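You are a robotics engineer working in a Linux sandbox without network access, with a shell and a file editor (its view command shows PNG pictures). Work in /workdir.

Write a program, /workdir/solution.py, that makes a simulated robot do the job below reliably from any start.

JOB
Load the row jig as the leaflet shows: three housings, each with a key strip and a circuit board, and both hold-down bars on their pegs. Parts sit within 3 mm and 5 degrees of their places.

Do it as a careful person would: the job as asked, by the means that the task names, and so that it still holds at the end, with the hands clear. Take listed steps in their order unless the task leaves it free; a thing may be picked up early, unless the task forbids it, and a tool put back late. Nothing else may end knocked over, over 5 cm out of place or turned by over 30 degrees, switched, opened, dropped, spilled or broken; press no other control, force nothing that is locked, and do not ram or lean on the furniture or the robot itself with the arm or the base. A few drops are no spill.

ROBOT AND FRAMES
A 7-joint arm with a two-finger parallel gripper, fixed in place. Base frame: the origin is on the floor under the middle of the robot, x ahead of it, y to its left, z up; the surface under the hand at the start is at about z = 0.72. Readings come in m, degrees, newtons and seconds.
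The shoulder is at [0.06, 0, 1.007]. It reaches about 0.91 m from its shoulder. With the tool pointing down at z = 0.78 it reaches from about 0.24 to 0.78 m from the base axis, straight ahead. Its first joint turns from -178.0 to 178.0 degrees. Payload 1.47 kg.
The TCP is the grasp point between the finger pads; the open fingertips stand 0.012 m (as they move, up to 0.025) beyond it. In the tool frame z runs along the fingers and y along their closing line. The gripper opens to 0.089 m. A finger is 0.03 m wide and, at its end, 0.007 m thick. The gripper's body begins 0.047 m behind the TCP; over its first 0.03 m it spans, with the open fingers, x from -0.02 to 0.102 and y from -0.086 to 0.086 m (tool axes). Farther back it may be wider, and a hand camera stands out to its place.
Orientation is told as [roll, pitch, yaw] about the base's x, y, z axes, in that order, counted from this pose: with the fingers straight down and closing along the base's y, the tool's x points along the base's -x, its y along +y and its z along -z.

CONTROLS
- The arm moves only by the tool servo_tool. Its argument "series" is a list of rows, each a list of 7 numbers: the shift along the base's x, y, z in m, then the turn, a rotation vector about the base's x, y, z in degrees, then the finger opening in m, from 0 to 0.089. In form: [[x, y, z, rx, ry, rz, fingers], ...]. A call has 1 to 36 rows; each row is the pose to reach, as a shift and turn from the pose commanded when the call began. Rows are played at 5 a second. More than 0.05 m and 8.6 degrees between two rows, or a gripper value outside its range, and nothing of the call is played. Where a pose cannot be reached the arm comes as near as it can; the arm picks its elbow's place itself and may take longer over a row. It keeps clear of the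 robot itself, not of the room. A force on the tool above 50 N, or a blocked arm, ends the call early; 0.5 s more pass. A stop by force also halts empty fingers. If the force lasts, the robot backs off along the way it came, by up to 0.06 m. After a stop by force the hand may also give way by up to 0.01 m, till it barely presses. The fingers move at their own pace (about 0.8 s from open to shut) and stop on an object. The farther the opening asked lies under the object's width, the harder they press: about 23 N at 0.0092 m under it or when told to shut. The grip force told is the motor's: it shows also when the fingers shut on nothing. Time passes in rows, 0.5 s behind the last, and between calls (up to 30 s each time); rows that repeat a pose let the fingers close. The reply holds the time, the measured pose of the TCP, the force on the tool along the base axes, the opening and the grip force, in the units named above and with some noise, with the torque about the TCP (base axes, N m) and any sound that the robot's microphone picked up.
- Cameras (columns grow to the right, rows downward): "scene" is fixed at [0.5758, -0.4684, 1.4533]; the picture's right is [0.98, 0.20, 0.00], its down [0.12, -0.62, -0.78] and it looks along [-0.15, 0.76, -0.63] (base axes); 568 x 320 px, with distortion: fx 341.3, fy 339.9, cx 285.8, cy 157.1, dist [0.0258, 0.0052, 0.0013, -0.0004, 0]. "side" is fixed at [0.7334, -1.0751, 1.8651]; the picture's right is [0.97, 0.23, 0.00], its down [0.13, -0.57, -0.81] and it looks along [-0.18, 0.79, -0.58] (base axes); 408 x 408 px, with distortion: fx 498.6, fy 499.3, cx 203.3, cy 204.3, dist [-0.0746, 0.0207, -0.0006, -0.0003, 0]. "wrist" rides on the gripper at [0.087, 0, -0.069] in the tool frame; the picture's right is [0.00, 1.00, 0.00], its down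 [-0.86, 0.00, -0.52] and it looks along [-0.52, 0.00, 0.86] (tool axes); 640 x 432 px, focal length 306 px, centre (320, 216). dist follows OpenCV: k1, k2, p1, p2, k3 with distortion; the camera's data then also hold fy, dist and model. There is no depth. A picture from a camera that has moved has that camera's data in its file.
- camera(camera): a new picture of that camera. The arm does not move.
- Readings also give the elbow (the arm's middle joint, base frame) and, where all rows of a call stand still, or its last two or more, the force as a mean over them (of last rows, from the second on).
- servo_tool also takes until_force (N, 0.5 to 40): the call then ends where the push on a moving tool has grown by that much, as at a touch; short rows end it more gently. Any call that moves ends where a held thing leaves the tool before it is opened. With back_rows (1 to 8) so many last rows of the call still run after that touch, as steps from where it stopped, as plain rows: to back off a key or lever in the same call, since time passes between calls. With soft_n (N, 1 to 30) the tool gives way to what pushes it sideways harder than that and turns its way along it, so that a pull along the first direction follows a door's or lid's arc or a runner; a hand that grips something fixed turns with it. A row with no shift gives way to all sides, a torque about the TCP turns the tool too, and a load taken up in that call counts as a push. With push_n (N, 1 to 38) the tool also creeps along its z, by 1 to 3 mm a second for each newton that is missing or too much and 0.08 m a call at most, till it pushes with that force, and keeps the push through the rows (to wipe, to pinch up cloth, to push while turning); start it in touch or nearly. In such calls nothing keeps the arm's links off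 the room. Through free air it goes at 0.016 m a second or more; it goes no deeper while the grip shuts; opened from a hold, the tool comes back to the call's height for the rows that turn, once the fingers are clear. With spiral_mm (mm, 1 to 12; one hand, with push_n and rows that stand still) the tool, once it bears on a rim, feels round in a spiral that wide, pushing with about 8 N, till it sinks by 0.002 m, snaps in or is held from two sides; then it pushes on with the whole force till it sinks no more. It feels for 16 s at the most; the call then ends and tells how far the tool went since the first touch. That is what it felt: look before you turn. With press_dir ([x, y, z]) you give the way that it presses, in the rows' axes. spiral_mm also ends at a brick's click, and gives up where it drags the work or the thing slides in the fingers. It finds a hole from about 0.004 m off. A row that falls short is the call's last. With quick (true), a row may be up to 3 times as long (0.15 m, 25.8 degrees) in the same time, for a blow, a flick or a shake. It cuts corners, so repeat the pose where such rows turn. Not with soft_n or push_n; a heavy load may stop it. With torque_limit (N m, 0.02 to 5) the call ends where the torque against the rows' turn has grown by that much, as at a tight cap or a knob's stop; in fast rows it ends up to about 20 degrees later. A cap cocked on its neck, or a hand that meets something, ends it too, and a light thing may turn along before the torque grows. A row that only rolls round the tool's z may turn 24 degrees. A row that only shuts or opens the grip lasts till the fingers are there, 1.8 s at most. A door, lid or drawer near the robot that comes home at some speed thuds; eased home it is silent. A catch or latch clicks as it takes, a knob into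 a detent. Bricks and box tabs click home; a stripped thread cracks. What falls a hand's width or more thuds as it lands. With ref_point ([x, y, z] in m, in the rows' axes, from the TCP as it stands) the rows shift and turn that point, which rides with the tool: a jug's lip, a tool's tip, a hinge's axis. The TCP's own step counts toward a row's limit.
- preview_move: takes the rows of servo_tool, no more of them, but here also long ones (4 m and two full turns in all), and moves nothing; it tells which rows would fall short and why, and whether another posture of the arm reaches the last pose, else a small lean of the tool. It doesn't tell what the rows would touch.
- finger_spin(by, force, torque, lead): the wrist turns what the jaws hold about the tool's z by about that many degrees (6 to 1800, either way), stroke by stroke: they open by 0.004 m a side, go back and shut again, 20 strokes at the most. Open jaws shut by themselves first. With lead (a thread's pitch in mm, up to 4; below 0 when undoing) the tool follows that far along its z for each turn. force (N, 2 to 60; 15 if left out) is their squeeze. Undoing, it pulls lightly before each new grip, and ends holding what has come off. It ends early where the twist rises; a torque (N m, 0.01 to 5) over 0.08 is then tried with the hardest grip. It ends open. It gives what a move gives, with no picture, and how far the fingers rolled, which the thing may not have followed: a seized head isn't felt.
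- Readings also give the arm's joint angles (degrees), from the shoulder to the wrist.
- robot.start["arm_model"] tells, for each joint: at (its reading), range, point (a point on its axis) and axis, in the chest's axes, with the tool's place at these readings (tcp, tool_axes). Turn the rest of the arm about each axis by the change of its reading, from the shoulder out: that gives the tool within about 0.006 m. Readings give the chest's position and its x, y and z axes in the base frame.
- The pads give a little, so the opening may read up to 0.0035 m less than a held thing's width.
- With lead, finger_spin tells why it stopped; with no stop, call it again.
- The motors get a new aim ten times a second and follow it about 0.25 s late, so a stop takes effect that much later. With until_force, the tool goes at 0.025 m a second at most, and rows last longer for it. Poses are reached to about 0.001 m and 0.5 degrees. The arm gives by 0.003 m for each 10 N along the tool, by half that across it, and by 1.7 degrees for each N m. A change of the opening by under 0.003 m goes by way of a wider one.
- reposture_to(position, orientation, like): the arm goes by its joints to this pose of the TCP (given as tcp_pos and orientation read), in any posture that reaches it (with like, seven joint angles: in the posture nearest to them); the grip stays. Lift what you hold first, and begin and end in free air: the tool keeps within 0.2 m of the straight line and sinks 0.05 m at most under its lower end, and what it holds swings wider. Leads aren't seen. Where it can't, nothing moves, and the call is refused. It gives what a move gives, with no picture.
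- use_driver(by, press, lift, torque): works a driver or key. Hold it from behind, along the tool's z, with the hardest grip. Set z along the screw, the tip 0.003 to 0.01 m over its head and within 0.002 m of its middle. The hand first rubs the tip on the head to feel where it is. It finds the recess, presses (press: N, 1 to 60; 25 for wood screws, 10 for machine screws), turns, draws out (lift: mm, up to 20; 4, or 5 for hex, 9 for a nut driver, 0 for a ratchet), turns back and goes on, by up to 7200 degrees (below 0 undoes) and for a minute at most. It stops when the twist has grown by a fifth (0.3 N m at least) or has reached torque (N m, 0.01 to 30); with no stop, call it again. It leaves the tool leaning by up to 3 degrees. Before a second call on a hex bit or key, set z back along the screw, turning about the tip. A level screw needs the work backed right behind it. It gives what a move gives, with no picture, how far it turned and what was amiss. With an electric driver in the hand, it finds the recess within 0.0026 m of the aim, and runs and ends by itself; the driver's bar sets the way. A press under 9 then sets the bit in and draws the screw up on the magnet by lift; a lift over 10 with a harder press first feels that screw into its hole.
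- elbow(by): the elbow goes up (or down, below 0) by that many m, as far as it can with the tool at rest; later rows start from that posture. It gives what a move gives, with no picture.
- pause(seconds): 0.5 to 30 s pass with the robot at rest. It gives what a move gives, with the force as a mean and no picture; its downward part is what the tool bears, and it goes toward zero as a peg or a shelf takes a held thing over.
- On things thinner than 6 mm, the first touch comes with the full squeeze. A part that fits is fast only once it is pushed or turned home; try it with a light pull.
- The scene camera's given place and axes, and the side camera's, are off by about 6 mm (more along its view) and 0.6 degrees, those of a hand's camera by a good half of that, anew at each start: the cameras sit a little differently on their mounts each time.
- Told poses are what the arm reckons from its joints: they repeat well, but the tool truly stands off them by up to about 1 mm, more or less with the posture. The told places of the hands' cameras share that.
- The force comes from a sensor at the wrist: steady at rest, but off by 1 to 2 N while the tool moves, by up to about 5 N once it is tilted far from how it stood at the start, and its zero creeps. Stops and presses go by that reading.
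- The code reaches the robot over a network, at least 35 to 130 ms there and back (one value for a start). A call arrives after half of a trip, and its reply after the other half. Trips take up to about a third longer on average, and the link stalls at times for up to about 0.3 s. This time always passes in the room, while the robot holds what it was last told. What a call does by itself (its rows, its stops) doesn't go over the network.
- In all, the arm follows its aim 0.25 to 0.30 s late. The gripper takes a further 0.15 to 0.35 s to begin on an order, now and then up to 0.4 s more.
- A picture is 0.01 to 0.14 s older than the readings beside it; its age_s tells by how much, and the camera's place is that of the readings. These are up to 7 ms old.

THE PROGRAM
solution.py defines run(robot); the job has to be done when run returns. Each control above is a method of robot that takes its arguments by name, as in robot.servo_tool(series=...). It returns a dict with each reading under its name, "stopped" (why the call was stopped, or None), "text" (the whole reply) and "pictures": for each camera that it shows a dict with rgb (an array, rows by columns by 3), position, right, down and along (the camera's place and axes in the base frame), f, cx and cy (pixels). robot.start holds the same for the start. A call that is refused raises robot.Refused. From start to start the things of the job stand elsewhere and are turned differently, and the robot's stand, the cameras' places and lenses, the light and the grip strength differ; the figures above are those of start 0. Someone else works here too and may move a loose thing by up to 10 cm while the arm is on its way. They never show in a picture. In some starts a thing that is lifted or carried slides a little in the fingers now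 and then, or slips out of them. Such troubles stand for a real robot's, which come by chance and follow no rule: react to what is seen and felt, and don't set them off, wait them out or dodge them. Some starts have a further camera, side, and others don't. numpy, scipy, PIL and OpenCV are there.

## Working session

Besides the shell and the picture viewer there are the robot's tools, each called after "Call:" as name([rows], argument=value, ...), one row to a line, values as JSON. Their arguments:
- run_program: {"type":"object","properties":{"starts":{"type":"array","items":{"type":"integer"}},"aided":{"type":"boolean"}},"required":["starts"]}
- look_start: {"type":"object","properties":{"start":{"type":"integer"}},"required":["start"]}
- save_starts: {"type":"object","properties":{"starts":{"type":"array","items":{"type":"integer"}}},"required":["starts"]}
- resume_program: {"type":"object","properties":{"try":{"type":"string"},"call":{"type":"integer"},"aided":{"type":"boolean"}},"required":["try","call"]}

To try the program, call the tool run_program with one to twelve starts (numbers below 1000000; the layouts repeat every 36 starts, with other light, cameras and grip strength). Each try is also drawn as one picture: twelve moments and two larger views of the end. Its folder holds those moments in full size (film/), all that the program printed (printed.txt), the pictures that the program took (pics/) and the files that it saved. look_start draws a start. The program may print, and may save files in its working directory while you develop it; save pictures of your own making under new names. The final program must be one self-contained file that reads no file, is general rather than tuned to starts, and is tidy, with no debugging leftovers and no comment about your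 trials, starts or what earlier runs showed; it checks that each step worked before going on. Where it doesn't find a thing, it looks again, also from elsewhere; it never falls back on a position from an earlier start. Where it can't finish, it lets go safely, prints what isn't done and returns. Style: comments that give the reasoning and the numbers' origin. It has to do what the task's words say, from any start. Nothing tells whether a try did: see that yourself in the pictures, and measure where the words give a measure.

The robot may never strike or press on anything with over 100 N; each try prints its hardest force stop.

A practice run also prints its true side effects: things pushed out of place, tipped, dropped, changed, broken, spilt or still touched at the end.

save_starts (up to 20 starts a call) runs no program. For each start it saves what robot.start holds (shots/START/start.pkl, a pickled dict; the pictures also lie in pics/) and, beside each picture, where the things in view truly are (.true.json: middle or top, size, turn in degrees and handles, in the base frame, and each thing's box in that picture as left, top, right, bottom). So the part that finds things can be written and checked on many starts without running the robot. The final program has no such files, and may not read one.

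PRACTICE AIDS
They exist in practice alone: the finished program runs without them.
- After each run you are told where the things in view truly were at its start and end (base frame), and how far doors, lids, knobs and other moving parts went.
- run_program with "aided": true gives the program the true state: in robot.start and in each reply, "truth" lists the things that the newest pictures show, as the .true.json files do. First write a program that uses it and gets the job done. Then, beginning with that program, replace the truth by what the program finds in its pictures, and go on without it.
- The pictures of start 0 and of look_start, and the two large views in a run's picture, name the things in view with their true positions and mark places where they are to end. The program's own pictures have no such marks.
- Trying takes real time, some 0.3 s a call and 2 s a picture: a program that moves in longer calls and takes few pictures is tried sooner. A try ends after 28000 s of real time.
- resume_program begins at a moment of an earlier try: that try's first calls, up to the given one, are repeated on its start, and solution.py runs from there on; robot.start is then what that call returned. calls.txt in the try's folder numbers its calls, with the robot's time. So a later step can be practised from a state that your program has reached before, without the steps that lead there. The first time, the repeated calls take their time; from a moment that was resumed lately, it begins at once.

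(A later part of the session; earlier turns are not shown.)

```bash
cd /workdir; ls; ls dev; wc -l dev/*.py; cat dev/core.py
```

```text
dev
pics
runs
shots
solution.py
start0
view
arm.py
ba.py
base.py
brief.py
core.py
core_meas.py
core_v1.py
data.pkl
dbg.py
e1.py
e2.py
e3.py
geo.py
hous.pkl
lib.py
m1.py
m2.py
meas.py
mkdata.py
mont.py
quiet.py
t1.py
t2.py
t3.py
t4.py
t5.py
t6.py
vw.py
x1.py
x1run.py
x2.py
x4.py
    79 dev/arm.py
    72 dev/ba.py
    57 dev/base.py
    17 dev/brief.py
   405 dev/core.py
   229 dev/core_meas.py
   401 dev/core_v1.py
    17 dev/dbg.py
    19 dev/e1.py
    53 dev/e2.py
    25 dev/e3.py
    26 dev/geo.py
   480 dev/lib.py
    22 dev/m1.py
    61 dev/m2.py
    37 dev/meas.py
    22 dev/mkdata.py
    13 dev/mont.py
     3 dev/quiet.py
    14 dev/t1.py
    16 dev/t2.py
    12 dev/t3.py
    17 dev/t4.py
     9 dev/t5.py
    19 dev/t6.py
    22 dev/vw.py
    39 dev/x1.py
     5 dev/x1run.py
    57 dev/x2.py
    22 dev/x4.py
  2270 total
from collections import namedtuple

import cv2
import numpy as np
from scipy.spatial.transform import Rotation

OPT = dict(lin=0, grow=0.4)
MM = 0.001
DEG = np.pi / 180
BENCH = 0.72            # height of the work surface, from the robot's data


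# ---------------------------------------------------------------- poses (4 x 4)

def pose(xyz=(0, 0, 0), turn=(0, 0, 0)):
    """A pose from a place and a rotation vector."""
    T = np.eye(4)
    T[:3, :3] = Rotation.from_rotvec(turn).as_matrix()
    T[:3, 3] = xyz
    return T


def flat(x, y, z, yaw=0.0):
    return pose((x, y, z), (0, 0, yaw))


def mm(x, y, z):
    return pose((x * MM, y * MM, z * MM))


inv = np.linalg.inv


def apply(T, points):
    return np.asarray(points, float) @ T[:3, :3].T + T[:3, 3]


def turn_of(T):
    return Rotation.from_matrix(T[:3, :3]).as_rotvec()


def yaw_of(T):
    return np.arctan2(T[1, 0], T[0, 0])


def tilt_of(T):
    return np.arccos(np.clip(T[2, 2], -1, 1))


def wrap(angle):
    return (angle + np.pi) % (2 * np.pi) - np.pi


def apart(A, B):
    """Distance and angle between two poses."""
    D = inv(A) @ B
    return np.linalg.norm(D[:3, 3]), np.linalg.norm(turn_of(D))


# ---------------------------------------------------------------- the hand

# The tool with its fingers straight down, as the robot counts orientations.
DOWN = pose(turn=(0, np.pi, 0))
# The wrist camera (right, down, along) in the tool frame, as the robot tells it.
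MOUNT = np.array([[0, -0.8560, -0.5169, 0.0866],
                  [1, 0, 0, 0],
                  [0, -0.5169, 0.8560, -0.0694],
                  [0, 0, 0, 1]])


def tip_length(opening):
    """How far the fingertips stand beyond the TCP. They swing on 55 mm links,
    which gives the stated 12 mm when open and 25 mm when nearly shut."""
    return np.sqrt(0.055 ** 2 - (opening / 2 - 0.009) ** 2) - 0.030


def finger_boxes(opening):
    """What the fingers and their links hide, in the tool frame, with a margin."""
    w, tip = opening / 2 / MM, tip_length(opening) / MM
    side = [(-17, 17, w - 0.7, w + 8.5, tip - 60, tip + 1), (-17, 17, w, w + 14, tip - 60, tip - 14),
            (-20, 20, w, w + 26, tip - 70, tip - 38), (-20, 20, min(w, 20), 80, -70, tip - 50)]
    other = [(x0, x1, -y1, -y0, z0, z1) for x0, x1, y0, y1, z0, z1 in side]
    return np.array(side + other) * MM


def hidden(points, eye, boxes):
    """Which points have one of the boxes (x0, x1, y0, y1, z0, z1) between them and the eye."""
    if not len(boxes):
        return np.zeros(len(points), bool)
    ray = (eye - points)[:, None] + 1e-12
    a = (boxes[:, 0::2] - points[:, None]) / ray
    b = (boxes[:, 1::2] - points[:, None]) / ray
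    enter, leave = np.minimum(a, b).max(2), np.maximum(a, b).min(2)
    return ((enter < leave) & (leave > 0) & (enter < 1)).any(1)


# ---------------------------------------------------------------- pictures

class View:
    """A picture with its camera's pose. For the wrist camera, `fix` is the error of its mount."""

    def __init__(self, picture, opening=None, fix=np.eye(4)):
        self.rgb = np.asarray(picture['rgb'], np.float32)
        self.told = np.eye(4)
        axes = np.array([picture['right'], picture['down'], picture['along']]).T
        self.told[:3, :3] = Rotation.from_matrix(axes).as_matrix()
        self.told[:3, 3] = picture['position']
        self.camera = self.told @ fix
        self.focal = np.array([picture['f'], picture.get('fy', picture['f'])])
        # The told centre counts from the picture's corner, arrays from the first pixel's middle.
        self.centre = np.array([picture['cx'], picture['cy']]) - 0.5
        self.dist = picture.get('dist')
        self.tool = self.told @ inv(MOUNT)
        self.blockers = [] if opening is None else [(self.tool, finger_boxes(opening))]
        self.layers = {}

    def project(self, points, camera=None):
        q = apply(inv(self.camera if camera is None else camera), points)
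        xy = q[..., :2] / np.maximum(q[..., 2:], 0.005)
        if self.dist is not None:
            k1, k2, p1, p2, k3 = self.dist
            x, y = xy[..., 0], xy[..., 1]
            r2 = np.minimum(x * x + y * y, 1.5)
            radial = 1 + r2 * (k1 + r2 * (k2 + r2 * k3))
            xy = np.stack([x * radial + 2 * p1 * x * y + p2 * (r2 + 2 * x * x),
                           y * radial + 2 * p2 * x * y + p1 * (r2 + 2 * y * y)], -1)
        return xy * self.focal + self.centre

    def shows(self, points, border=4):
        """Which points lie in the picture and not behind the hand or what it holds."""
        uv = self.project(points)
        size = np.array(self.rgb.shape[1::-1])
        seen = ((uv > border) & (uv < size - 1 - border)).all(1)
        for frame, boxes in self.blockers:
            back = inv(frame)
            seen[seen] = ~hidden(apply(back, points[seen]), apply(back, self.camera[:3, 3]), boxes)
        return seen

    def layer(self, name):
        """One number per pixel in which a kind of edge stands out."""
        if name not in self.layers:
            r, g, b = np.moveaxis(cv2.GaussianBlur(self.rgb, (0, 0), 0.7), 2, 0)
            total = r + g + b + 40
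            self.layers[name] = {'light': lambda: (r + g + b) / 3 if OPT['lin'] else 12 * np.sqrt(total / 3),
                                 'green': lambda: g - (r + b) / 2 if OPT['lin'] else 300 * (g - (r + b) / 2) / total,
                                 'violet': lambda: 600 * (b - g) / total,
                                 'red': lambda: r - (g + b) / 2,
                                 'blue': lambda: b - r}[name]()
        return self.layers[name]


def sample(image, uv):
    uv = np.asarray(uv, np.float32)
    return cv2.remap(image, uv[..., 0], uv[..., 1], cv2.INTER_LINEAR, borderMode=cv2.BORDER_REPLICATE)


# ---------------------------------------------------------------- edge models

ROUGH, FINE = 1, 2      # an edge serves to find a thing from afar, to measure it closely, or both


class Shape:
    """A thing as points on its visible edges, and boxes that it fills; given in mm.

    Each edge point knows its outward direction, the layer in which it shows, and whether that
    layer is higher (+1) or lower (-1) inside, or either (0). `skirt` is the height of a wall
    under the edge that looks like the top: seen from outside, the wall's foot is the outline.
    """

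    def __init__(self):
        self.rows = []
        self.boxes = np.zeros((0, 6))

    def add(self, xy, out, z, layer='light', sign=1, skirt=0, use=ROUGH | FINE):
        for p, n in zip(xy, out):
            self.rows.append(((p[0] * MM, p[1] * MM, z * MM), (n[0], n[1], 0), layer, sign, skirt * MM, use))
        self.points, self.out, self.layer, self.sign, self.skirt, self.use = map(np.array, zip(*self.rows))

    def path(self, corners, z, step=5, **look):
        """Straight edges through corners that are listed counter-clockwise."""
        corners = np.array(corners, float)
        for a, b in zip(corners, corners[1:]):
            length = np.linalg.norm(b - a)
            count = max(1, round(length / step))
            out = (b - a)[::-1] * (1, -1) / length
            self.add([a + (b - a) * (k + 0.5) / count for k in range(count)], [out] * count, z, **look)

    def rectangle(self, x, y, half_x, half_y, z, **look):
        self.path([(x + i * half_x, y + j * half_y) for i, j in ((-1, -1), (1, -1), (1, 1), (-1, 1), (-1, -1))],
                  z, **look)

    def circle(self, x, y, radius, z, count=10, use=FINE, **look):
        angle = (np.arange(count) + 0.5) * 2 * np.pi / count
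        out = np.c_[np.cos(angle), np.sin(angle)]
        self.add((x, y) + radius * out, out, z, use=use, **look)

    def solid(self, x, y, half_x, half_y, z0, z1):
        self.boxes = np.vstack([self.boxes, np.array([x - half_x, x + half_x, y - half_y, y + half_y, z0, z1]) * MM])


def jig_shape():
    """Origin: on the bench under the middle nest; y points away from the label, to the back."""
    s = Shape()
    s.rectangle(0, -0.8, 151.8, 152.8, 10.2, step=10, layer='blue', sign=-1, skirt=10)
    s.rectangle(0, -144.1, 60, 9, 10.8, step=8, use=FINE)
    for side in (-1, 1):
        guides = [(side * 137.8, y + 1.2, 5.2, 32) for y in (-88, 0, 88)]
        guides += [(side * 94, y, 22, half) for y, half in ((-127.5, 4.2), (-44, 8.6), (44, 8.6), (127.5, 4.2))]
        for x, y, half_x, half_y in guides:
            s.rectangle(x, y, half_x, half_y, 24.8, step=10, use=FINE)
            s.solid(x, y, half_x - 0.5, half_y - 0.5, 10, 24.3)
        for y in (-143.7, 142.1):
            s.circle(side * 93.5, y, 7, 31.2, sign=0)
            s.solid(side * 93.5, y, 4.5, 4.5, 10, 30)
    return s


def housing_shape():
    """Origin: under the middle; the row of key holes lies toward +y."""
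    s = Shape()
    end = [(122, -34.5), (124, -26), (131, -22), (123, -10), (121, 0), (122, 12), (130, 24), (130, 34.5)]
    s.path(end + [(-x, y) for x, y in end[::-1]] + end[:1], 20, step=10, sign=-1, use=ROUGH)
    for side in (-1, 1):
        s.path([(-115 * side, -32.8 * side), (115 * side, -32.8 * side)], 19.7, step=10, sign=-1, use=FINE)
        for x, y in ((23.2, 28.3), (23.2, 13.8), (69, 21.8)):       # the bosses that bear the board
            s.circle(side * x, y, 2.55, 14.4)
        s.solid(0, side * 33.6, 125, 0.5, 0, 19)
    for x, y in ((-35.7, -12.6), (37.2, -12.6)):
        s.circle(x, y, 2.55, 14.4)
    for x, y, z in ((-109.7, 27.7, 27.3), (-79.8, 27.8, 29.3), (79.1, 25.9, 29.6), (118.2, 26.4, 22.6),
                    (107.4, -16.6, 28.5), (-107.9, -13.6, 30.1), (-56.7, -13.6, 30.4)):      # tall posts
        s.circle(x, y, 2.85, z)
    s.path([(35, 8.4), (-35, 8.4)], 12.1, use=FINE)                 # the display's frame
    return s


def strip_shape():
    """Origin: level with the tips of the keys, which point down."""
    s = Shape()
    for side in (-1, 1):
        for a, b in ((-63, -28), (-18, 18), (28, 63)):              # the edge between the notches
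            s.path([(side * a, -side * 8), (side * b, -side * 8)], 8.7, sign=-1, skirt=3)
        s.path([(side * 65.6, -side * 6), (side * 65.6, side * 6)], 8.7, step=3, sign=-1, skirt=3)
        for x in (11.4, 33.45, 56.1):                               # the hollows behind the keys
            s.circle(side * x, 0, 6.15, 8.8, count=12, sign=-1)
    s.solid(0, 0, 64, 6.5, 6, 8.2)
    return s


def board_shape():
    """Origin: in the top face; the wings lie toward +y, the connectors toward +x."""
    s = Shape()
    for line in ([(70, 29.05), (-70, 29.05)], [(-40, -29.05), (44, -29.05)], [(73.5, 11), (73.5, 27)],
                 [(-73.5, 27), (-73.5, 11)], [(-71, 9.1), (-53, 9.1)], [(58, 9.1), (71, 9.1)],
                 [(-48.5, 5), (-48.5, -21)]):
        s.path(line, 0, layer='green')
    s.rectangle(-2.2, -1, 25.2, 5.95, 0.3, layer='green', sign=-1)   # the label
    for side in (-1, 1):
        s.circle(side * 69.15, 20.3, 1.5, 0, count=6, layer='green', sign=-1)
    s.rectangle(49.4, -11.5, 3.5, 6.3, 6.8, layer='red', use=FINE)  # the red connector
    s.solid(49.5, -3, 2.7, 14.5, 0.3, 6.2)
    s.solid(0, 0, 47, 28, -1.5, -0.3)
    s.solid(0, 19, 72, 9, -1.5, -0.3)
    return s


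def bar_shape():
    """Origin: under the knob; x along the bar."""
    s = Shape()
    for side in (-1, 1):
        for a, b in ((-150, -14), (14, 150)):
            s.path([(side * a, -side * 7.9), (side * b, -side * 7.9)], 10, step=8, layer='red')
        s.path([(side * 151.8, -side * 6), (side * 151.8, side * 6)], 10, step=3, layer='red')
        s.circle(side * 143, 0, 3.4, 10, layer='red', sign=-1)
    s.circle(0, 0, 8.9, 29.8, count=16, sign=0)
    s.solid(0, 0, 7, 7, 11, 29)
    s.solid(0, 0, 151, 7, 0, 9.5)
    return s


# ---------------------------------------------------------------- finding and measuring

def match_edges(shape, T, view, span, use):
    """Looks across each visible edge point, `span` pixels either way, for the picture's edge.
    Gives the points, their normals in the picture, the edges found and how clear these are."""
    eye = apply(inv(T), view.camera[:3, 3])
    points = shape.points.copy()
    points[:, 2] -= shape.skirt * (((eye - points) * shape.out).sum(1) > 0)
    seen = (shape.use & use > 0) & view.shows(apply(T, points)) & ~hidden(points, eye, shape.boxes)
    points, out, layer, sign = points[seen], shape.out[seen], shape.layer[seen], shape.sign[seen, None]
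    uv = view.project(apply(T, points))
    along = view.project(apply(T, points + np.cross((0, 0, 0.1 * MM), out))) - uv
    along /= np.linalg.norm(along, axis=1, keepdims=True) + 1e-12
    normal = along[:, ::-1] * (1, -1)
    normal *= np.sign(((view.project(apply(T, points + 0.1 * MM * out)) - uv) * normal).sum(1, keepdims=True))
    steps = np.arange(-np.ceil(span) - 1.5, np.ceil(span) + 1.6, 0.5)
    profile = np.zeros((len(points), len(steps)))
    for name in set(layer):
        mine = layer == name
        line = uv[mine, None] + normal[mine, None] * steps[:, None]
        profile[mine] = np.mean([sample(view.layer(name), line + k * along[mine, None]) for k in (-1.2, 0, 1.2)], 0)
    fall = (profile[:, :-4] - profile[:, 4:]) / 2
    fall = np.where(sign == 0, np.abs(fall), fall * sign)
    left, mid, right, steps = fall[:, :-2], fall[:, 1:-1], fall[:, 2:], steps[3:-3]
    # Of several edges a strong and near one wins; the root keeps a far, glaring one from winning.
    merit = np.sqrt(np.maximum(mid, 0)) * ((mid >= left) & (mid > right)) * np.exp(-0.7 * (steps / span) ** 2)
    rows, best = np.arange(len(points)), merit.argmax(1)
    a, b, c = left[rows, best], mid[rows, best], right[rows, best]
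    offset = steps[best] + 0.25 * np.clip((a - c) / np.minimum(a - 2 * b + c, -1e-6), -1, 1)
    # Grain gives slopes of about 1 a pixel; from 4 on an edge counts fully.
    clear = np.clip((b - 1.0) / 3.0, 0, 1) * (merit[rows, best] > 0)
    return points, normal, uv + normal * offset[:, None], clear, sign[:, 0]


# score: the share of the visible edge points that lie on an edge; seen: how many of all are visible
Fit = namedtuple('Fit', 'pose score seen')

# How far a pose may be from its guess (one sigma): shifts along and turns about the thing's own axes.
LYING = np.array([10 * MM, 10 * MM, 0.5 * MM, 0.2 * DEG, 0.2 * DEG, 5 * DEG])
LOOSE = np.array([10 * MM, 10 * MM, 5 * MM, 5 * DEG, 5 * DEG, 5 * DEG])
# The stated error of the hand camera's mount, which is largest along its view.
MOUNT_SLACK = np.array([3 * MM, 3 * MM, 8 * MM, 0.4 * DEG, 0.4 * DEG, 0.4 * DEG])


def fit(shape, guess, views, slack=LYING, spans=((6, ROUGH), (3, ROUGH), (3, FINE), (2, FINE), (1.5, FINE)),
        mount=False):
    """Moves the shape from the guess until its edges lie on those in the pictures, searching in ever
    narrower spans. With `mount` the views' common mounting error is fitted too, and set in them."""
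    slack = np.r_[slack, MOUNT_SLACK] if mount else slack
    slack = np.r_[slack, OPT['grow']]
    x = np.zeros(len(slack))        # in sigmas

    def state(x):
        d = x * slack
        return guess @ pose(d[:3], d[3:6]), [v.told @ pose(d[6:9], d[9:12]) if mount else v.camera for v in views]

    def misses(x):
        T, cameras = state(x)
        return np.concatenate([((view.project(apply(T, points), camera) - found) * normal).sum(1) + x[-1] * slack[-1] * sign
                               for view, camera, (points, normal, found, _, sign) in zip(views, cameras, matches)])

    for span, use in spans:
        matches = [match_edges(shape, state(x)[0], view, span, use) for view in views]
        clear = np.concatenate([m[3] for m in matches])
        if len(clear) < 10:
            return Fit(guess, 0.0, 0.0)
        miss = misses(x)
        slope = np.array([misses(x + 1e-3 * e) - miss for e in np.eye(len(x))]).T / 1e-3
        step = np.zeros(len(x))
        for scale in span * np.array([1, 0.6, 0.4, 0.3, 0.3]):
            # Neighbouring points err alike, so each counts as if it were good to only a pixel.
            weight = clear / (1 + ((miss + slope @ step) / scale) ** 2) ** 2
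            step = np.linalg.solve(slope.T * weight @ slope + np.eye(len(x)), -slope.T * weight @ miss - x)
        x = x + step
        T, cameras = state(x)
        for view, camera in zip(views, cameras):
            view.camera = camera
    score = np.mean(np.minimum(2 * clear, 1) * (np.abs(misses(x)) < 1))
    OPT['g']=x[-1]*slack[-1]
    return Fit(T, float(score), len(clear) / np.count_nonzero(shape.use & use))


def search(shape, views, frame, half_size, yaws, cell, count):
    """Rough places of a shape that lies level in the plane of `frame`, within `half_size` of its origin.
    The pictures are laid flat at the height of the shape's outline, and the outline is tried at every
    cell and yaw against their edge directions. Gives (score, pose) for the best places."""
    rough = shape.use & ROUGH > 0
    points, out, layers = shape.points[rough], shape.out[rough] * shape.sign[rough, None], shape.layer[rough]
    margin = int(np.linalg.norm(points[:, :2], axis=1).max() / cell) + 2
    nx, ny = (np.array(half_size) / cell).astype(int)
    x, y = np.meshgrid(np.arange(-nx - margin, nx + margin + 1), np.arange(-ny - margin, ny + margin + 1))
    grid = apply(frame, np.stack([x * cell, y * cell, np.full(x.shape, np.median(points[:, 2]))], -1))
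    fields, total = {name: np.zeros((2,) + x.shape, np.float32) for name in set(layers)}, 1e-4
    for view in views:
        coarse = grid[::4, ::4]
        seen = view.shows(coarse.reshape(-1, 3)).reshape(coarse.shape[:2]).astype(np.uint8)
        seen = cv2.erode(np.kron(seen, np.ones((4, 4), np.uint8))[:x.shape[0], :x.shape[1]], np.ones((5, 5)))
        ray = view.camera[:3, 3] - grid
        weight = seen * (ray[..., 2] / np.linalg.norm(ray, axis=2)) ** 4    # steep views distort least
        total = total + weight
        for name, field in fields.items():
            image = cv2.GaussianBlur(sample(view.layer(name), view.project(grid)), (0, 0), 0.8)
            rise = np.array(np.gradient(image)[::-1])
            field -= weight * rise / (np.hypot(*rise) + 4)                  # direction counts, not contrast
    fields = {name: [cv2.GaussianBlur((f / total).astype(np.float32), (0, 0), 0.8) for f in field]
              for name, field in fields.items()}
    best = np.full((2 * ny + 1, 2 * nx + 1), -1e9, np.float32)
    best_yaw = np.zeros(best.shape)
    for yaw in yaws:
        turn = flat(0, 0, 0, yaw)
        score = np.zeros_like(best)
        for (i, j, _), n, name in zip(np.rint(apply(turn, points) / cell).astype(int) + margin, apply(turn, out), layers):
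            for axis in (0, 1):
                score = cv2.scaleAdd(fields[name][axis][j:j + 2 * ny + 1, i:i + 2 * nx + 1], n[axis], score)
        best_yaw[score > best] = yaw
        best = np.maximum(best, score)
    found = []
    for _ in range(count):
        j, i = np.unravel_index(best.argmax(), best.shape)
        T = flat((i - nx) * cell, (j - ny) * cell, 0, best_yaw[j, i])
        found.append((best[j, i] / len(points), frame @ T))
        # Another of the same kind can't have its middle inside this one.
        taken = apply(T, cv2.boxPoints(cv2.minAreaRect(np.float32(points[:, :2]))) @ np.eye(2, 3))
        cv2.fillConvexPoly(best, np.int32(taken[:, :2] / cell + (nx, ny)), -1e9)
    return found
```

```bash
cd /workdir; cat dev/arm.py dev/quiet.py dev/x1.py dev/x2.py
```

```text
# ---------------------------------------------------------------- the arm

OPEN = 0.089
SHOULDER = np.array([0.06, 0, 1.007])


def azimuth(T):
    return np.arctan2(T[1, 3] - SHOULDER[1], T[0, 3] - SHOULDER[0])


def stretch(T):
    """How far the wrist is from the shoulder, as a share of the straight arm's 0.649 m.
    By the arm's model the wrist lies 0.247 m behind the TCP and 0.076 m beside the tool's axis."""
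    flange = T[:3, 3] - 0.247 * T[:3, 2] - SHOULDER
    along = flange @ T[:3, 2]
    return np.hypot(along, np.linalg.norm(flange - along * T[:3, 2]) - 0.076) / 0.649


def roll_joint(T):
    """The last joint's angle for a tool that points down, with the elbow upright."""
    return wrap(azimuth(T) - yaw_of(T))


def raised(T, by):
    return flat(0, 0, by) @ T


class Arm:
    """Moves the tool to poses in the base frame, and keeps the newest readings."""

    def __init__(self, robot):
        self.robot = robot
        self.grip = OPEN
        self.fix = np.eye(4)
        self.note(robot.start)

    def note(self, reply):
        self.tool = pose(reply['tcp_pos'], Rotation.from_euler('xyz', reply['orientation'], True).as_rotvec()) @ DOWN
        self.opening = reply['opening']
        self.force = np.array(reply['contact_force'])
        self.joints = np.array(reply['joint angles'])
        self.stopped = reply['stopped']
        self.reply = reply

    def move(self, *targets, grip=None, step=0.04, hold=2, **options):
        """Goes along straight legs, `step` a row, and tells whether nothing stopped it.
        Rows count from the measured pose, so a lag of the joints behind their aim cancels."""
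        self.grip = self.grip if grip is None else float(np.clip(grip, 0, OPEN))
        path = [self.tool]
        for target in targets:
            start = path[-1]
            shift, turn = target[:3, 3] - start[:3, 3], turn_of(target @ inv(start))
            count = int(max(np.linalg.norm(shift) / step, np.linalg.norm(turn) / (8 * DEG))) + 1
            for share in np.arange(1, count + 1) / count:
                path.append(pose(start[:3, 3] + share * shift, share * turn) @ pose(turn=turn_of(start)))
        while len(path) > 1:
            start, part, path = path[0], path[1:31], path[30:]
            part += [part[-1]] * (hold if len(path) < 2 else 0)
            rows = [[*(T[:3, 3] - start[:3, 3]), *(turn_of(T @ inv(start)) / DEG), self.grip] for T in part]
            self.note(self.robot.servo_tool(series=np.array(rows).tolist(), **options))
            if self.stopped:
                return False
        return apart(self.tool, targets[-1])[0] < 5 * MM

    def fingers(self, opening):
        self.move(self.tool, grip=opening, hold=0)

    def swing(self, T):
        """Goes through free air by the joints, into the posture with the elbow upright."""
        like = [azimuth(T) / DEG, 0, 0, 110, 0, 70, roll_joint(T) / DEG]
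        orientation = Rotation.from_matrix((T @ inv(DOWN))[:3, :3]).as_euler('xyz', True)
        self.note(self.robot.reposture_to(position=T[:3, 3].tolist(), orientation=orientation.tolist(),
                                          like=np.array(like).tolist()))
        self.note(self.robot.pause(seconds=0.5))

    def look(self):
        return View(self.robot.camera(camera='wrist')['pictures']['wrist'], self.opening, self.fix)

def print(*a):
    with open('log.txt','a') as f: f.write(' '.join(map(str,a))+'\n')

def show(T): return np.r_[T[:3,3]*1000, Rotation.from_matrix(T[:3,:3]).as_euler('xyz',degrees=True)].round(2).tolist()
JIG,HOUSING,STRIP,BOARD,BAR=jig_shape(),housing_shape(),strip_shape(),board_shape(),bar_shape()
WIDE=((12,ROUGH),(8,ROUGH),(4,ROUGH),(3,3),(3,FINE),(2,FINE),(1.5,FINE))
def eye_pose(point, heading, height, slant=0):
    """tool pose at which the camera looks at point; slant: from vertical"""
    cam = flat(*point, heading) @ pose(turn=(0, slant, 0)) @ flat(0,0,height) @ flat(0,0,0,-np.pi/2) @ pose(turn=(np.pi,0,0))
    return cam @ inv(MOUNT)
def hand(x,z,width,flip=False):
    return flat(x,0,z+tip_length(width),0 if flip else np.pi)@DOWN
def log(a,tag):
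    r=a.reply; print(tag,r['time_s'],r['tcp_pos'],r['orientation'],'F',r['contact_force'],r['wrist_torque'],'g',r['opening'],r['finger_force'],'J',r['joint angles'],r['stopped'])
def calibrate(a,robot):
    v=View(robot.start['pictures']['scene'])
    J=search(JIG,[v],flat(0.2,0,BENCH),(0.6,0.8),np.arange(0,90,3)*DEG,0.006,1)[0][1]
    a.swing(eye_pose(J[:3,3],azimuth(J),0.34,10*DEG)); log(a,'look')
    views=[a.look()]
    J=search(JIG,views,flat(*J[:3,3]),(0.12,0.12),np.arange(0,180,2)*DEG,0.003,1)[0][1]
    fs=[fit(JIG,J@flat(0,0,0,k*np.pi/2),views,LOOSE,WIDE) for k in range(4)]
    print([round(f.score,2) for f in fs]); J=max(fs,key=lambda f:f.score).pose; J=flat(J[0,3],J[1,3],BENCH,yaw_of(J))
    for turn,h,sl in ((-90,0.22,31),(90,0.22,31),(0,0.26,0)):
        a.swing(eye_pose(J[:3,3],yaw_of(J)+(90+turn)*DEG,h,sl*DEG)); log(a,'cal'); views.append(a.look())
    f=fit(JIG,J,views,LYING,WIDE,True); a.fix=inv(views[0].told)@views[0].camera
    print('jig',show(f.pose),f.score,'fix',show(a.fix))
    return f.pose
def survey(a,J):
    views=[]
    for u in (-0.33,0.26,0.45):
        a.swing(eye_pose(apply(J,(u,0,0)),yaw_of(J)+np.pi/2,0.32,5*DEG)); log(a,'survey'); views.append(a.look())
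    out={}
    for name,S,z,n,vs,u in (('h',HOUSING,0,3,views[:1],-0.33),('s',STRIP,0.011,3,views[1:2],0.26),('b',BOARD,0.017,3,views[1:2],0.26),('r',BAR,0,2,views[2:],0.45)):
        out[name]=[]
        for sc,T in search(S,vs,J@flat(u,0,z),(0.2,0.22),np.arange(0,360 if name=='b' else 180,2)*DEG,0.002,n+1):
            fs=[fit(S,T@flat(0,0,0,k*np.pi),vs) for k in range(2 if name=='h' else 1)]
            f=max(fs,key=lambda f:f.score)
            print(name,round(sc,2),[round(f.score,2) for f in fs],show(inv(J)@f.pose))
            out[name].append(f.pose)
        out[name]=out[name][:n]
    return out
KINDS={'h':(HOUSING,0.070,0.0025,0.082),'s':(STRIP,0.016,0.0015,0.025),'b':(BOARD,0.058,-0.007,0.067),'r':(BAR,0.018,0.0115,0.04)}
FINEONLY=((4,FINE),(3,FINE),(2,FINE),(1.5,FINE))
def best_hand(T,z,w):
    return min((T@hand(0,z,w,f) for f in (0,1)),key=lambda G:abs(roll_joint(G)))
def carry(a,T,z):
    """up, over, with the turn that keeps J7 in range"""
    turn=-(roll_joint(T)-roll_joint(a.tool))+wrap(azimuth(T)-azimuth(a.tool))
    s=raised(a.tool,max(0,z-a.tool[2,3])); e=raised(T,z-T[2,3])
    mid=pose((s[:3,3]+e[:3,3])/2,(0,0,turn/2))@pose(turn=turn_of(s))
    a.move(s,mid,e,T,step=0.03)
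def pick(a,k,T,J):
    S,w,z,op=KINDS[k]
    G=best_hand(T,z,w)
    if abs(a.joints[2])>25: a.swing(raised(a.tool,max(0,0.88-a.tool[2,3])))
    a.grip=op
    carry(a,raised(G,0.06),0.85); log(a,'pre')
    v=a.look(); f=fit(S,T,[v]); print(k,'prefit',round(f.score,2),round(f.seen,2),show(inv(T)@f.pose)); T=f.pose
    G=best_hand(T,z,w)
    a.move(raised(G,0.02)); a.move(G,until_force=5); log(a,'down')
    a.fingers(max(0,w-0.012)); log(a,'shut')
    v=a.look(); f=fit(S,T,[v],LOOSE,FINEONLY); print(k,'shutfit',round(f.score,2),round(f.seen,2),show(inv(T)@f.pose))
    held=inv(a.tool)@f.pose
    a.move(raised(a.tool,0.06),step=0.02); log(a,'lift')
    v=a.look(); f=fit(S,a.tool@held,[v],LOOSE,FINEONLY); print(k,'liftfit',round(f.score,2),round(f.seen,2),show(inv(a.tool@held)@f.pose),'held',show(inv(v.tool)@f.pose))
    return inv(v.tool)@f.pose
def place(a,k,held,D,REF,Tref,above):
    S,w,z,op=KINDS[k]
    carry(a,raised(D@inv(held),above+0.012),0.83); log(a,'hover')
    for i in range(1):
        v=a.look(); f=fit(S,a.tool@held,[v],LOOSE,FINEONLY); print(k,'hoverfit',round(f.score,2),round(f.seen,2),show(inv(a.tool@held)@f.pose))
        held=inv(v.tool)@f.pose
        v.blockers.append((f.pose,S.boxes))
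        g=fit(REF,Tref,[v],LYING,FINEONLY); print('  ref',round(g.score,2),round(g.seen,2),show(inv(Tref)@g.pose))
        D=g.pose@inv(Tref)@D
    a.move(raised(D@inv(held),-0.002),until_force=4); log(a,'touch')
    v=a.look(); f=fit(S,a.tool@held,[v],LOOSE,FINEONLY); print(k,'touchfit',round(f.score,2),round(f.seen,2),show(inv(D)@f.pose))
    a.fingers(w+0.006); log(a,'open')
    v=a.look(); f=fit(S,D,[v],LOOSE,FINEONLY); print(k,'dropfit',round(f.score,2),round(f.seen,2),show(inv(D)@f.pose))
    a.move(raised(a.tool,0.05),step=0.02); log(a,'up')
    v=a.look(); f=fit(S,f.pose,[v],LOOSE,FINEONLY); print(k,'endfit',round(f.score,2),round(f.seen,2),show(inv(D)@f.pose))
    return f.pose
def run(robot):
    a=Arm(robot)
    J=calibrate(a,robot)
    P=survey(a,J)
    H=[]
    for T,y in zip(P['h'],(88,0,-88)):
        H.append(place(a,'h',pick(a,'h',T,J),J@mm(0,y,10.2),JIG,J,0.025)); print('housing in jig',show(inv(J)@H[-1]))
    for T,h in zip(P['s'],H):
        print('strip in housing',show(inv(h)@place(a,'s',pick(a,'s',T,J),h@mm(0,21.2,3.5),HOUSING,h,0.016)))
    for T,h in zip(P['b'],H):
        print('board in housing',show(inv(h)@place(a,'b',pick(a,'b',T,J),h@mm(0,1.7,16),HOUSING,h,0.016)))
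    for T,x in zip(P['r'],(-93.5,93.5)):
        T=T if np.cos(yaw_of(T)-yaw_of(J)-np.pi/2)>0 else T@flat(0,0,0,np.pi)
        print('bar in jig',show(inv(J)@place(a,'r',pick(a,'r',T,J),J@mm(x,-0.8,31.2)@flat(0,0,0,np.pi/2),JIG,J,0.022)))
    a.fingers(OPEN)
    a.move(raised(a.tool,0.08)); a.swing(eye_pose(J[:3,3],yaw_of(J)+np.pi/2,0.3,10*DEG)); a.look()
```

View /workdir/start0/pics/000_scene.png

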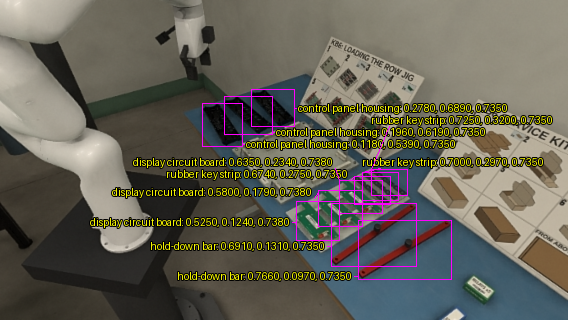

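```bash
cd /workdir; ls runs; ls runs/009* runs/009*/pics | head -120; cat dev/dbg.py dev/geo.py dev/brief.py dev/mont.py dev/mkdata.py dev/t6.py; ls shots | wc -l; ls view | wc -l
```

```text
002_start1
004_start4
005_start11
006_start11
007_start11
008_start11
009_start11
010_start3
010_start4
010_start5
010_start6
010_start7
010_start8
011_start3
011_start6
011_start7
012_start11
runs/009_start11:
calls.txt
film
film.png
pics
printed.txt
solution.py

runs/009_start11/pics:
000_scene.json
000_scene.png
000_side.json
000_side.png
000_wrist.json
000_wrist.png
004_wrist.json
004_wrist.png
007_wrist.json
007_wrist.png
011_wrist.json
011_wrist.png
014_wrist.json
014_wrist.png
018_wrist.json
018_wrist.png
022_wrist.json
022_wrist.png
025_wrist.json
025_wrist.png
029_wrist.json
029_wrist.png
034_wrist.json
034_wrist.png
036_wrist.json
036_wrist.png
039_wrist.json
039_wrist.png
041_wrist.json
041_wrist.png
043_wrist.json
043_wrist.png
046_wrist.json
046_wrist.png
049_wrist.json
049_wrist.png
053_wrist.json
053_wrist.png
056_wrist.json
056_wrist.png
058_wrist.json
058_wrist.png
061_wrist.json
061_wrist.png
063_wrist.json
063_wrist.png
065_wrist.json
065_wrist.png
068_wrist.json
068_wrist.png
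072_wrist.json
072_wrist.png
075_wrist.json
075_wrist.png
077_wrist.json
077_wrist.png
080_wrist.json
080_wrist.png
082_wrist.json
082_wrist.png
084_wrist.json
084_wrist.png
087_wrist.json
087_wrist.png
091_wrist.json
091_wrist.png
094_wrist.json
094_wrist.png
096_wrist.json
096_wrist.png
098_wrist.json
098_wrist.png
101_wrist.json
101_wrist.png
103_wrist.json
103_wrist.png
105_wrist.json
105_wrist.png
110_wrist.json
110_wrist.png
112_wrist.json
112_wrist.png
115_wrist.json
115_wrist.png
117_wrist.json
117_wrist.png
119_wrist.json
119_wrist.png
121_wrist.json
121_wrist.png
124_wrist.json
124_wrist.png
128_wrist.json
128_wrist.png
130_wrist.json
130_wrist.png
133_wrist.json
133_wrist.png
135_wrist.json
135_wrist.png
137_wrist.json
137_wrist.png
139_wrist.json
139_wrist.png
142_wrist.json
142_wrist.png
146_wrist.json
146_wrist.png
148_wrist.json
148_wrist.png
151_wrist.json
from core import *
import geo, json, pickle, glob, time
def draw(view, items, scale=2, gain=1.0, out=None):
    im=np.clip(view.rgb*gain,0,255).astype(np.uint8)[...,::-1]
    im=cv2.resize(im,None,fx=scale,fy=scale,interpolation=cv2.INTER_CUBIC)
    for it in items:
        shape,T=it[:2]; use=it[2] if len(it)>2 else FINE
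        pts,normal,found,clear,_=match_edges(shape,T,view,1.5,use)
        uv=view.project(apply(T,pts))
        for p,n,f,c in zip(uv,normal,found,clear):
            ok=c>0.3 and np.linalg.norm(p-f)<1
            q=(p+0.5)*scale-0.5; t=np.array([-n[1],n[0]])*2.5
            cv2.line(im,tuple(np.int32((q-t)*16)),tuple(np.int32((q+t)*16)),(0,255,255) if ok else (255,0,255),1,cv2.LINE_AA,4)
    if out: cv2.imwrite(out,im)
    return im
def show(T): return np.r_[T[:3,3]*1000, Rotation.from_matrix(T[:3,:3]).as_euler('xyz',degrees=True)].round(2)
np.set_printoptions(suppress=True,linewidth=200)
import numpy as np, cv2, pickle, json
def load(path):
    d=json.load(open(path+'.json'))
    c={k:(np.array(v) if isinstance(v,list) else v) for k,v in d.items()}
    c['rgb']=cv2.imread(path+'.png')[...,::-1].copy()
    return c
def K(c): return np.array([[c['f'],0,c['cx']],[0,c.get('fy',c['f']),c['cy']],[0,0,1.]])
def Rm(c): return np.array([c['right'],c['down'],c['along']])
def proj(c,P):
    P=np.asarray(P,float); q=(P-c['position'])@Rm(c).T
    x=q[...,0]/q[...,2]; y=q[...,1]/q[...,2]
    if 'dist' in c:
        k1,k2,p1,p2,k3=c['dist']; r2=x*x+y*y; rad=1+k1*r2+k2*r2*r2+k3*r2**3
        x,y=x*rad+2*p1*x*y+p2*(r2+2*x*x), y*rad+p1*(r2+2*y*y)+2*p2*x*y
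    return np.stack([c['f']*x+c['cx'],c.get('fy',c['f'])*y+c['cy']],-1)
def ray(c,uv):
    uv=np.asarray(uv,float).reshape(-1,1,2)
    n=cv2.undistortPoints(uv,K(c),np.array(c.get('dist',[0]*5),float)).reshape(-1,2)
    return np.c_[n,np.ones(len(n))]@Rm(c)
def back(c,uv,z):
    d=ray(c,uv); return c['position']+d*((z-c['position'][2])/d[:,2])[:,None]
def tri(obs):
    A=np.zeros((3,3));b=np.zeros(3)
    for c,uv in obs:
        d=ray(c,uv)[0];d/=np.linalg.norm(d);M=np.eye(3)-np.outer(d,d);A+=M;b+=M@c['position']
    return np.linalg.solve(A,b)
import sys,re,ast
import numpy as np
for d in sys.argv[1:]:
    print('=====',d)
    for l in open(d+'/log.txt'):
        w=l.split()
        if l.startswith('jig') : print(l.strip())
        if len(w)>1 and w[0] in 'hsbr' and w[1][0]=='0': 
            print('   ',re.sub(r'np.float64','',l.strip()))
        if len(w)>1 and w[1].endswith('fit'):
            v=ast.literal_eval(l[l.index('['):l.index(']')+1])
            if float(w[2])<0.5 or np.abs(v[:2]).max()>1.5 or np.abs(v[3:]).max()>(3.5 if w[0]=='r' else 2) or (abs(v[2])>1.5 and w[1]!='touchfit'): print(l.strip()[:110])
        if w[0] in('shut','lift','hover'):
            g=float(l.split(' g ')[1].split()[0])
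            if min(abs(g-x) for x in (0.069,0.016,0.059,0.018))>0.001: print('   opening',w[0],w[1],g)
        if w[0]=='down' and 'stopped' in l: print('   down stopped',w[1])
        if ' in housing' in l or ' in jig' in l: print('->',l.strip())
import sys,cv2,numpy as np
out,cols,scale=sys.argv[1],int(sys.argv[2]),float(sys.argv[3])
ims=[]
for f in sys.argv[4:]:
    rot=f.endswith('@'); f=f.rstrip('@')
    a=cv2.imread(f)
    if rot: a=a[::-1,::-1].copy()
    a=cv2.resize(a,None,fx=scale,fy=scale,interpolation=cv2.INTER_CUBIC if scale>1 else cv2.INTER_AREA)
    cv2.putText(a,f.split('/')[-1],(5,15),0,0.5,(0,255,255),1); ims.append(a)
H=max(a.shape[0] for a in ims);W=max(a.shape[1] for a in ims)
ims=[cv2.copyMakeBorder(a,0,H-a.shape[0],0,W-a.shape[1],0) for a in ims]
while len(ims)%cols: ims.append(ims[0]*0)
cv2.imwrite(out,np.vstack([np.hstack(ims[i:i+cols]) for i in range(0,len(ims),cols)]))
# reference poses for the pictures of the blind runs
from core_v1 import *
import geo,glob,re,ast,pickle
S={'h':housing_shape(),'s':strip_shape(),'b':board_shape(),'r':bar_shape()}
def P(v): return pose(np.array(v[:3])*MM,Rotation.from_euler('xyz',v[3:],True).as_rotvec())
data=[]
for d in sorted(glob.glob('../runs/010_*')+glob.glob('../runs/011_*')):
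    L=open(d+'/log.txt').read().split('\n'); F=[f[:-4] for f in sorted(glob.glob(d+'/pics/*wrist.png'))]
    l=[l for l in L if l.startswith('jig')][0]; j,fx=[ast.literal_eval(x) for x in re.findall(r'\[[^\]]*\]',l)]
    J,fix=P(j),P(fx)
    parts={k:[J@P(ast.literal_eval(re.findall(r'\[[^\]]*\]',l)[-1])) for l in L if re.match(k+r' 0\.',l)][:-1] for k in 'hsbr'}
    op=[float(l.split(' g ')[1].split()[0]) for l in L if l.split(' ')[0] in('pre','shut','lift','hover','touch','open','up')]
    fits=[l for l in L if re.match(r'. \w+fit',l)]
    n=0
    for k in 'hsbr':
        for T in parts[k]:
            fs=[(F[8+n+i],op[n+i],float(fits[n+i].split()[2])) for i in range(7)]; n+=7
            sv=F[{'h':5,'s':6,'b':6,'r':7}[k]]
            vs=[View(geo.load(sv),0.089,fix),View(geo.load(fs[0][0]),fs[0][1],fix)]
            f=fit(S[k],T,vs)
            data.append(dict(run=d,kind=k,J=J,fix=fix,T=f.pose,score=f.score,survey=sv,files=fs))
pickle.dump(data,open('data.pkl','wb')); print(len(data),[(d['run'][-9:],d['kind']) for d in data if d['score']<0.55])
from dbg import *
import core,sys
data=pickle.load(open('data.pkl','rb'))
S={'h':housing_shape(),'s':strip_shape(),'b':board_shape(),'r':bar_shape()}
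FO=((4,FINE),(3,FINE),(2,FINE),(1.5,FINE))
for lin,grow in ((0,1e-3),(0,0.4),(1,1e-3),(1,0.4)):
  core.OPT.update(lin=lin,grow=grow); print('lin',lin,'grow',grow)
  for k in 'hsbr':
    R={'survey':[],'pre':[],'both':[],'hand':[]}
    for d in data:
        if d['kind']!=k or d['score']<0.55: continue
        vs=[View(geo.load(d['survey']),0.089,d['fix'])]+[View(geo.load(f),o,d['fix']) for f,o,_ in d['files'][:4]]
        for name,v in (('survey',vs[:1]),('pre',vs[1:2]),('both',vs[:2])):
            f=fit(S[k],d['T'],v,LOOSE,FO); R[name].append(np.r_[show(inv(d['T'])@f.pose),f.score,core.OPT['g']])
        if min(x[2] for x in d['files'][1:4])>0.55:
            f=fit(S[k],d['T'],vs[2:3],LOOSE,FO); h=inv(vs[2].tool)@f.pose
            f=fit(S[k],vs[4].tool@h,vs[4:5],LOOSE,FO); R['hand'].append(np.r_[show(inv(vs[4].tool@h)@f.pose),f.score,core.OPT['g']])
    for n,r in R.items():
        r=np.array(r); print(' ',k,n.ljust(6),np.median(r,0).round(2),(np.percentile(r,90,0)-np.percentile(r,10,0)).round(2)[:6],r[:,6].min().round(2))
36
12
```

```bash
cd /workdir; P=runs/009_start11/pics; python3 dev/mont.py view/a.png 3 0.8 $P/004_wrist.png $P/018_wrist.png $P/022_wrist.png $P/025_wrist.png $P/034_wrist.png $P/039_wrist.png $P/087_wrist.png $P/091_wrist.png $P/096_wrist.png; cat runs/009_start11/calls.txt | tail -3; ls $P | grep png | tail -40 | tr '\n' ' '
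```

```text
201 270.5 s reposture_to
202 271.6 s pause
203 271.7 s camera
133_wrist.png 135_wrist.png 137_wrist.png 139_wrist.png 142_wrist.png 146_wrist.png 148_wrist.png 151_wrist.png 153_wrist.png 155_wrist.png 157_wrist.png 159_wrist.png 164_wrist.png 166_wrist.png 168_wrist.png 171_wrist.png 173_wrist.png 175_wrist.png 177_wrist.png 182_wrist.png 184_wrist.png 186_wrist.png 188_wrist.png 190_wrist.png 193_wrist.png 195_wrist.png 199_wrist.png 201_wrist.png 204_wrist.png 206_wrist.png 208_wrist.png 210_wrist.png 212_wrist.png 217_wrist.png 219_wrist.png 221_wrist.png 223_wrist.png 226_wrist.png 228_wrist.png 233_wrist.png 
```

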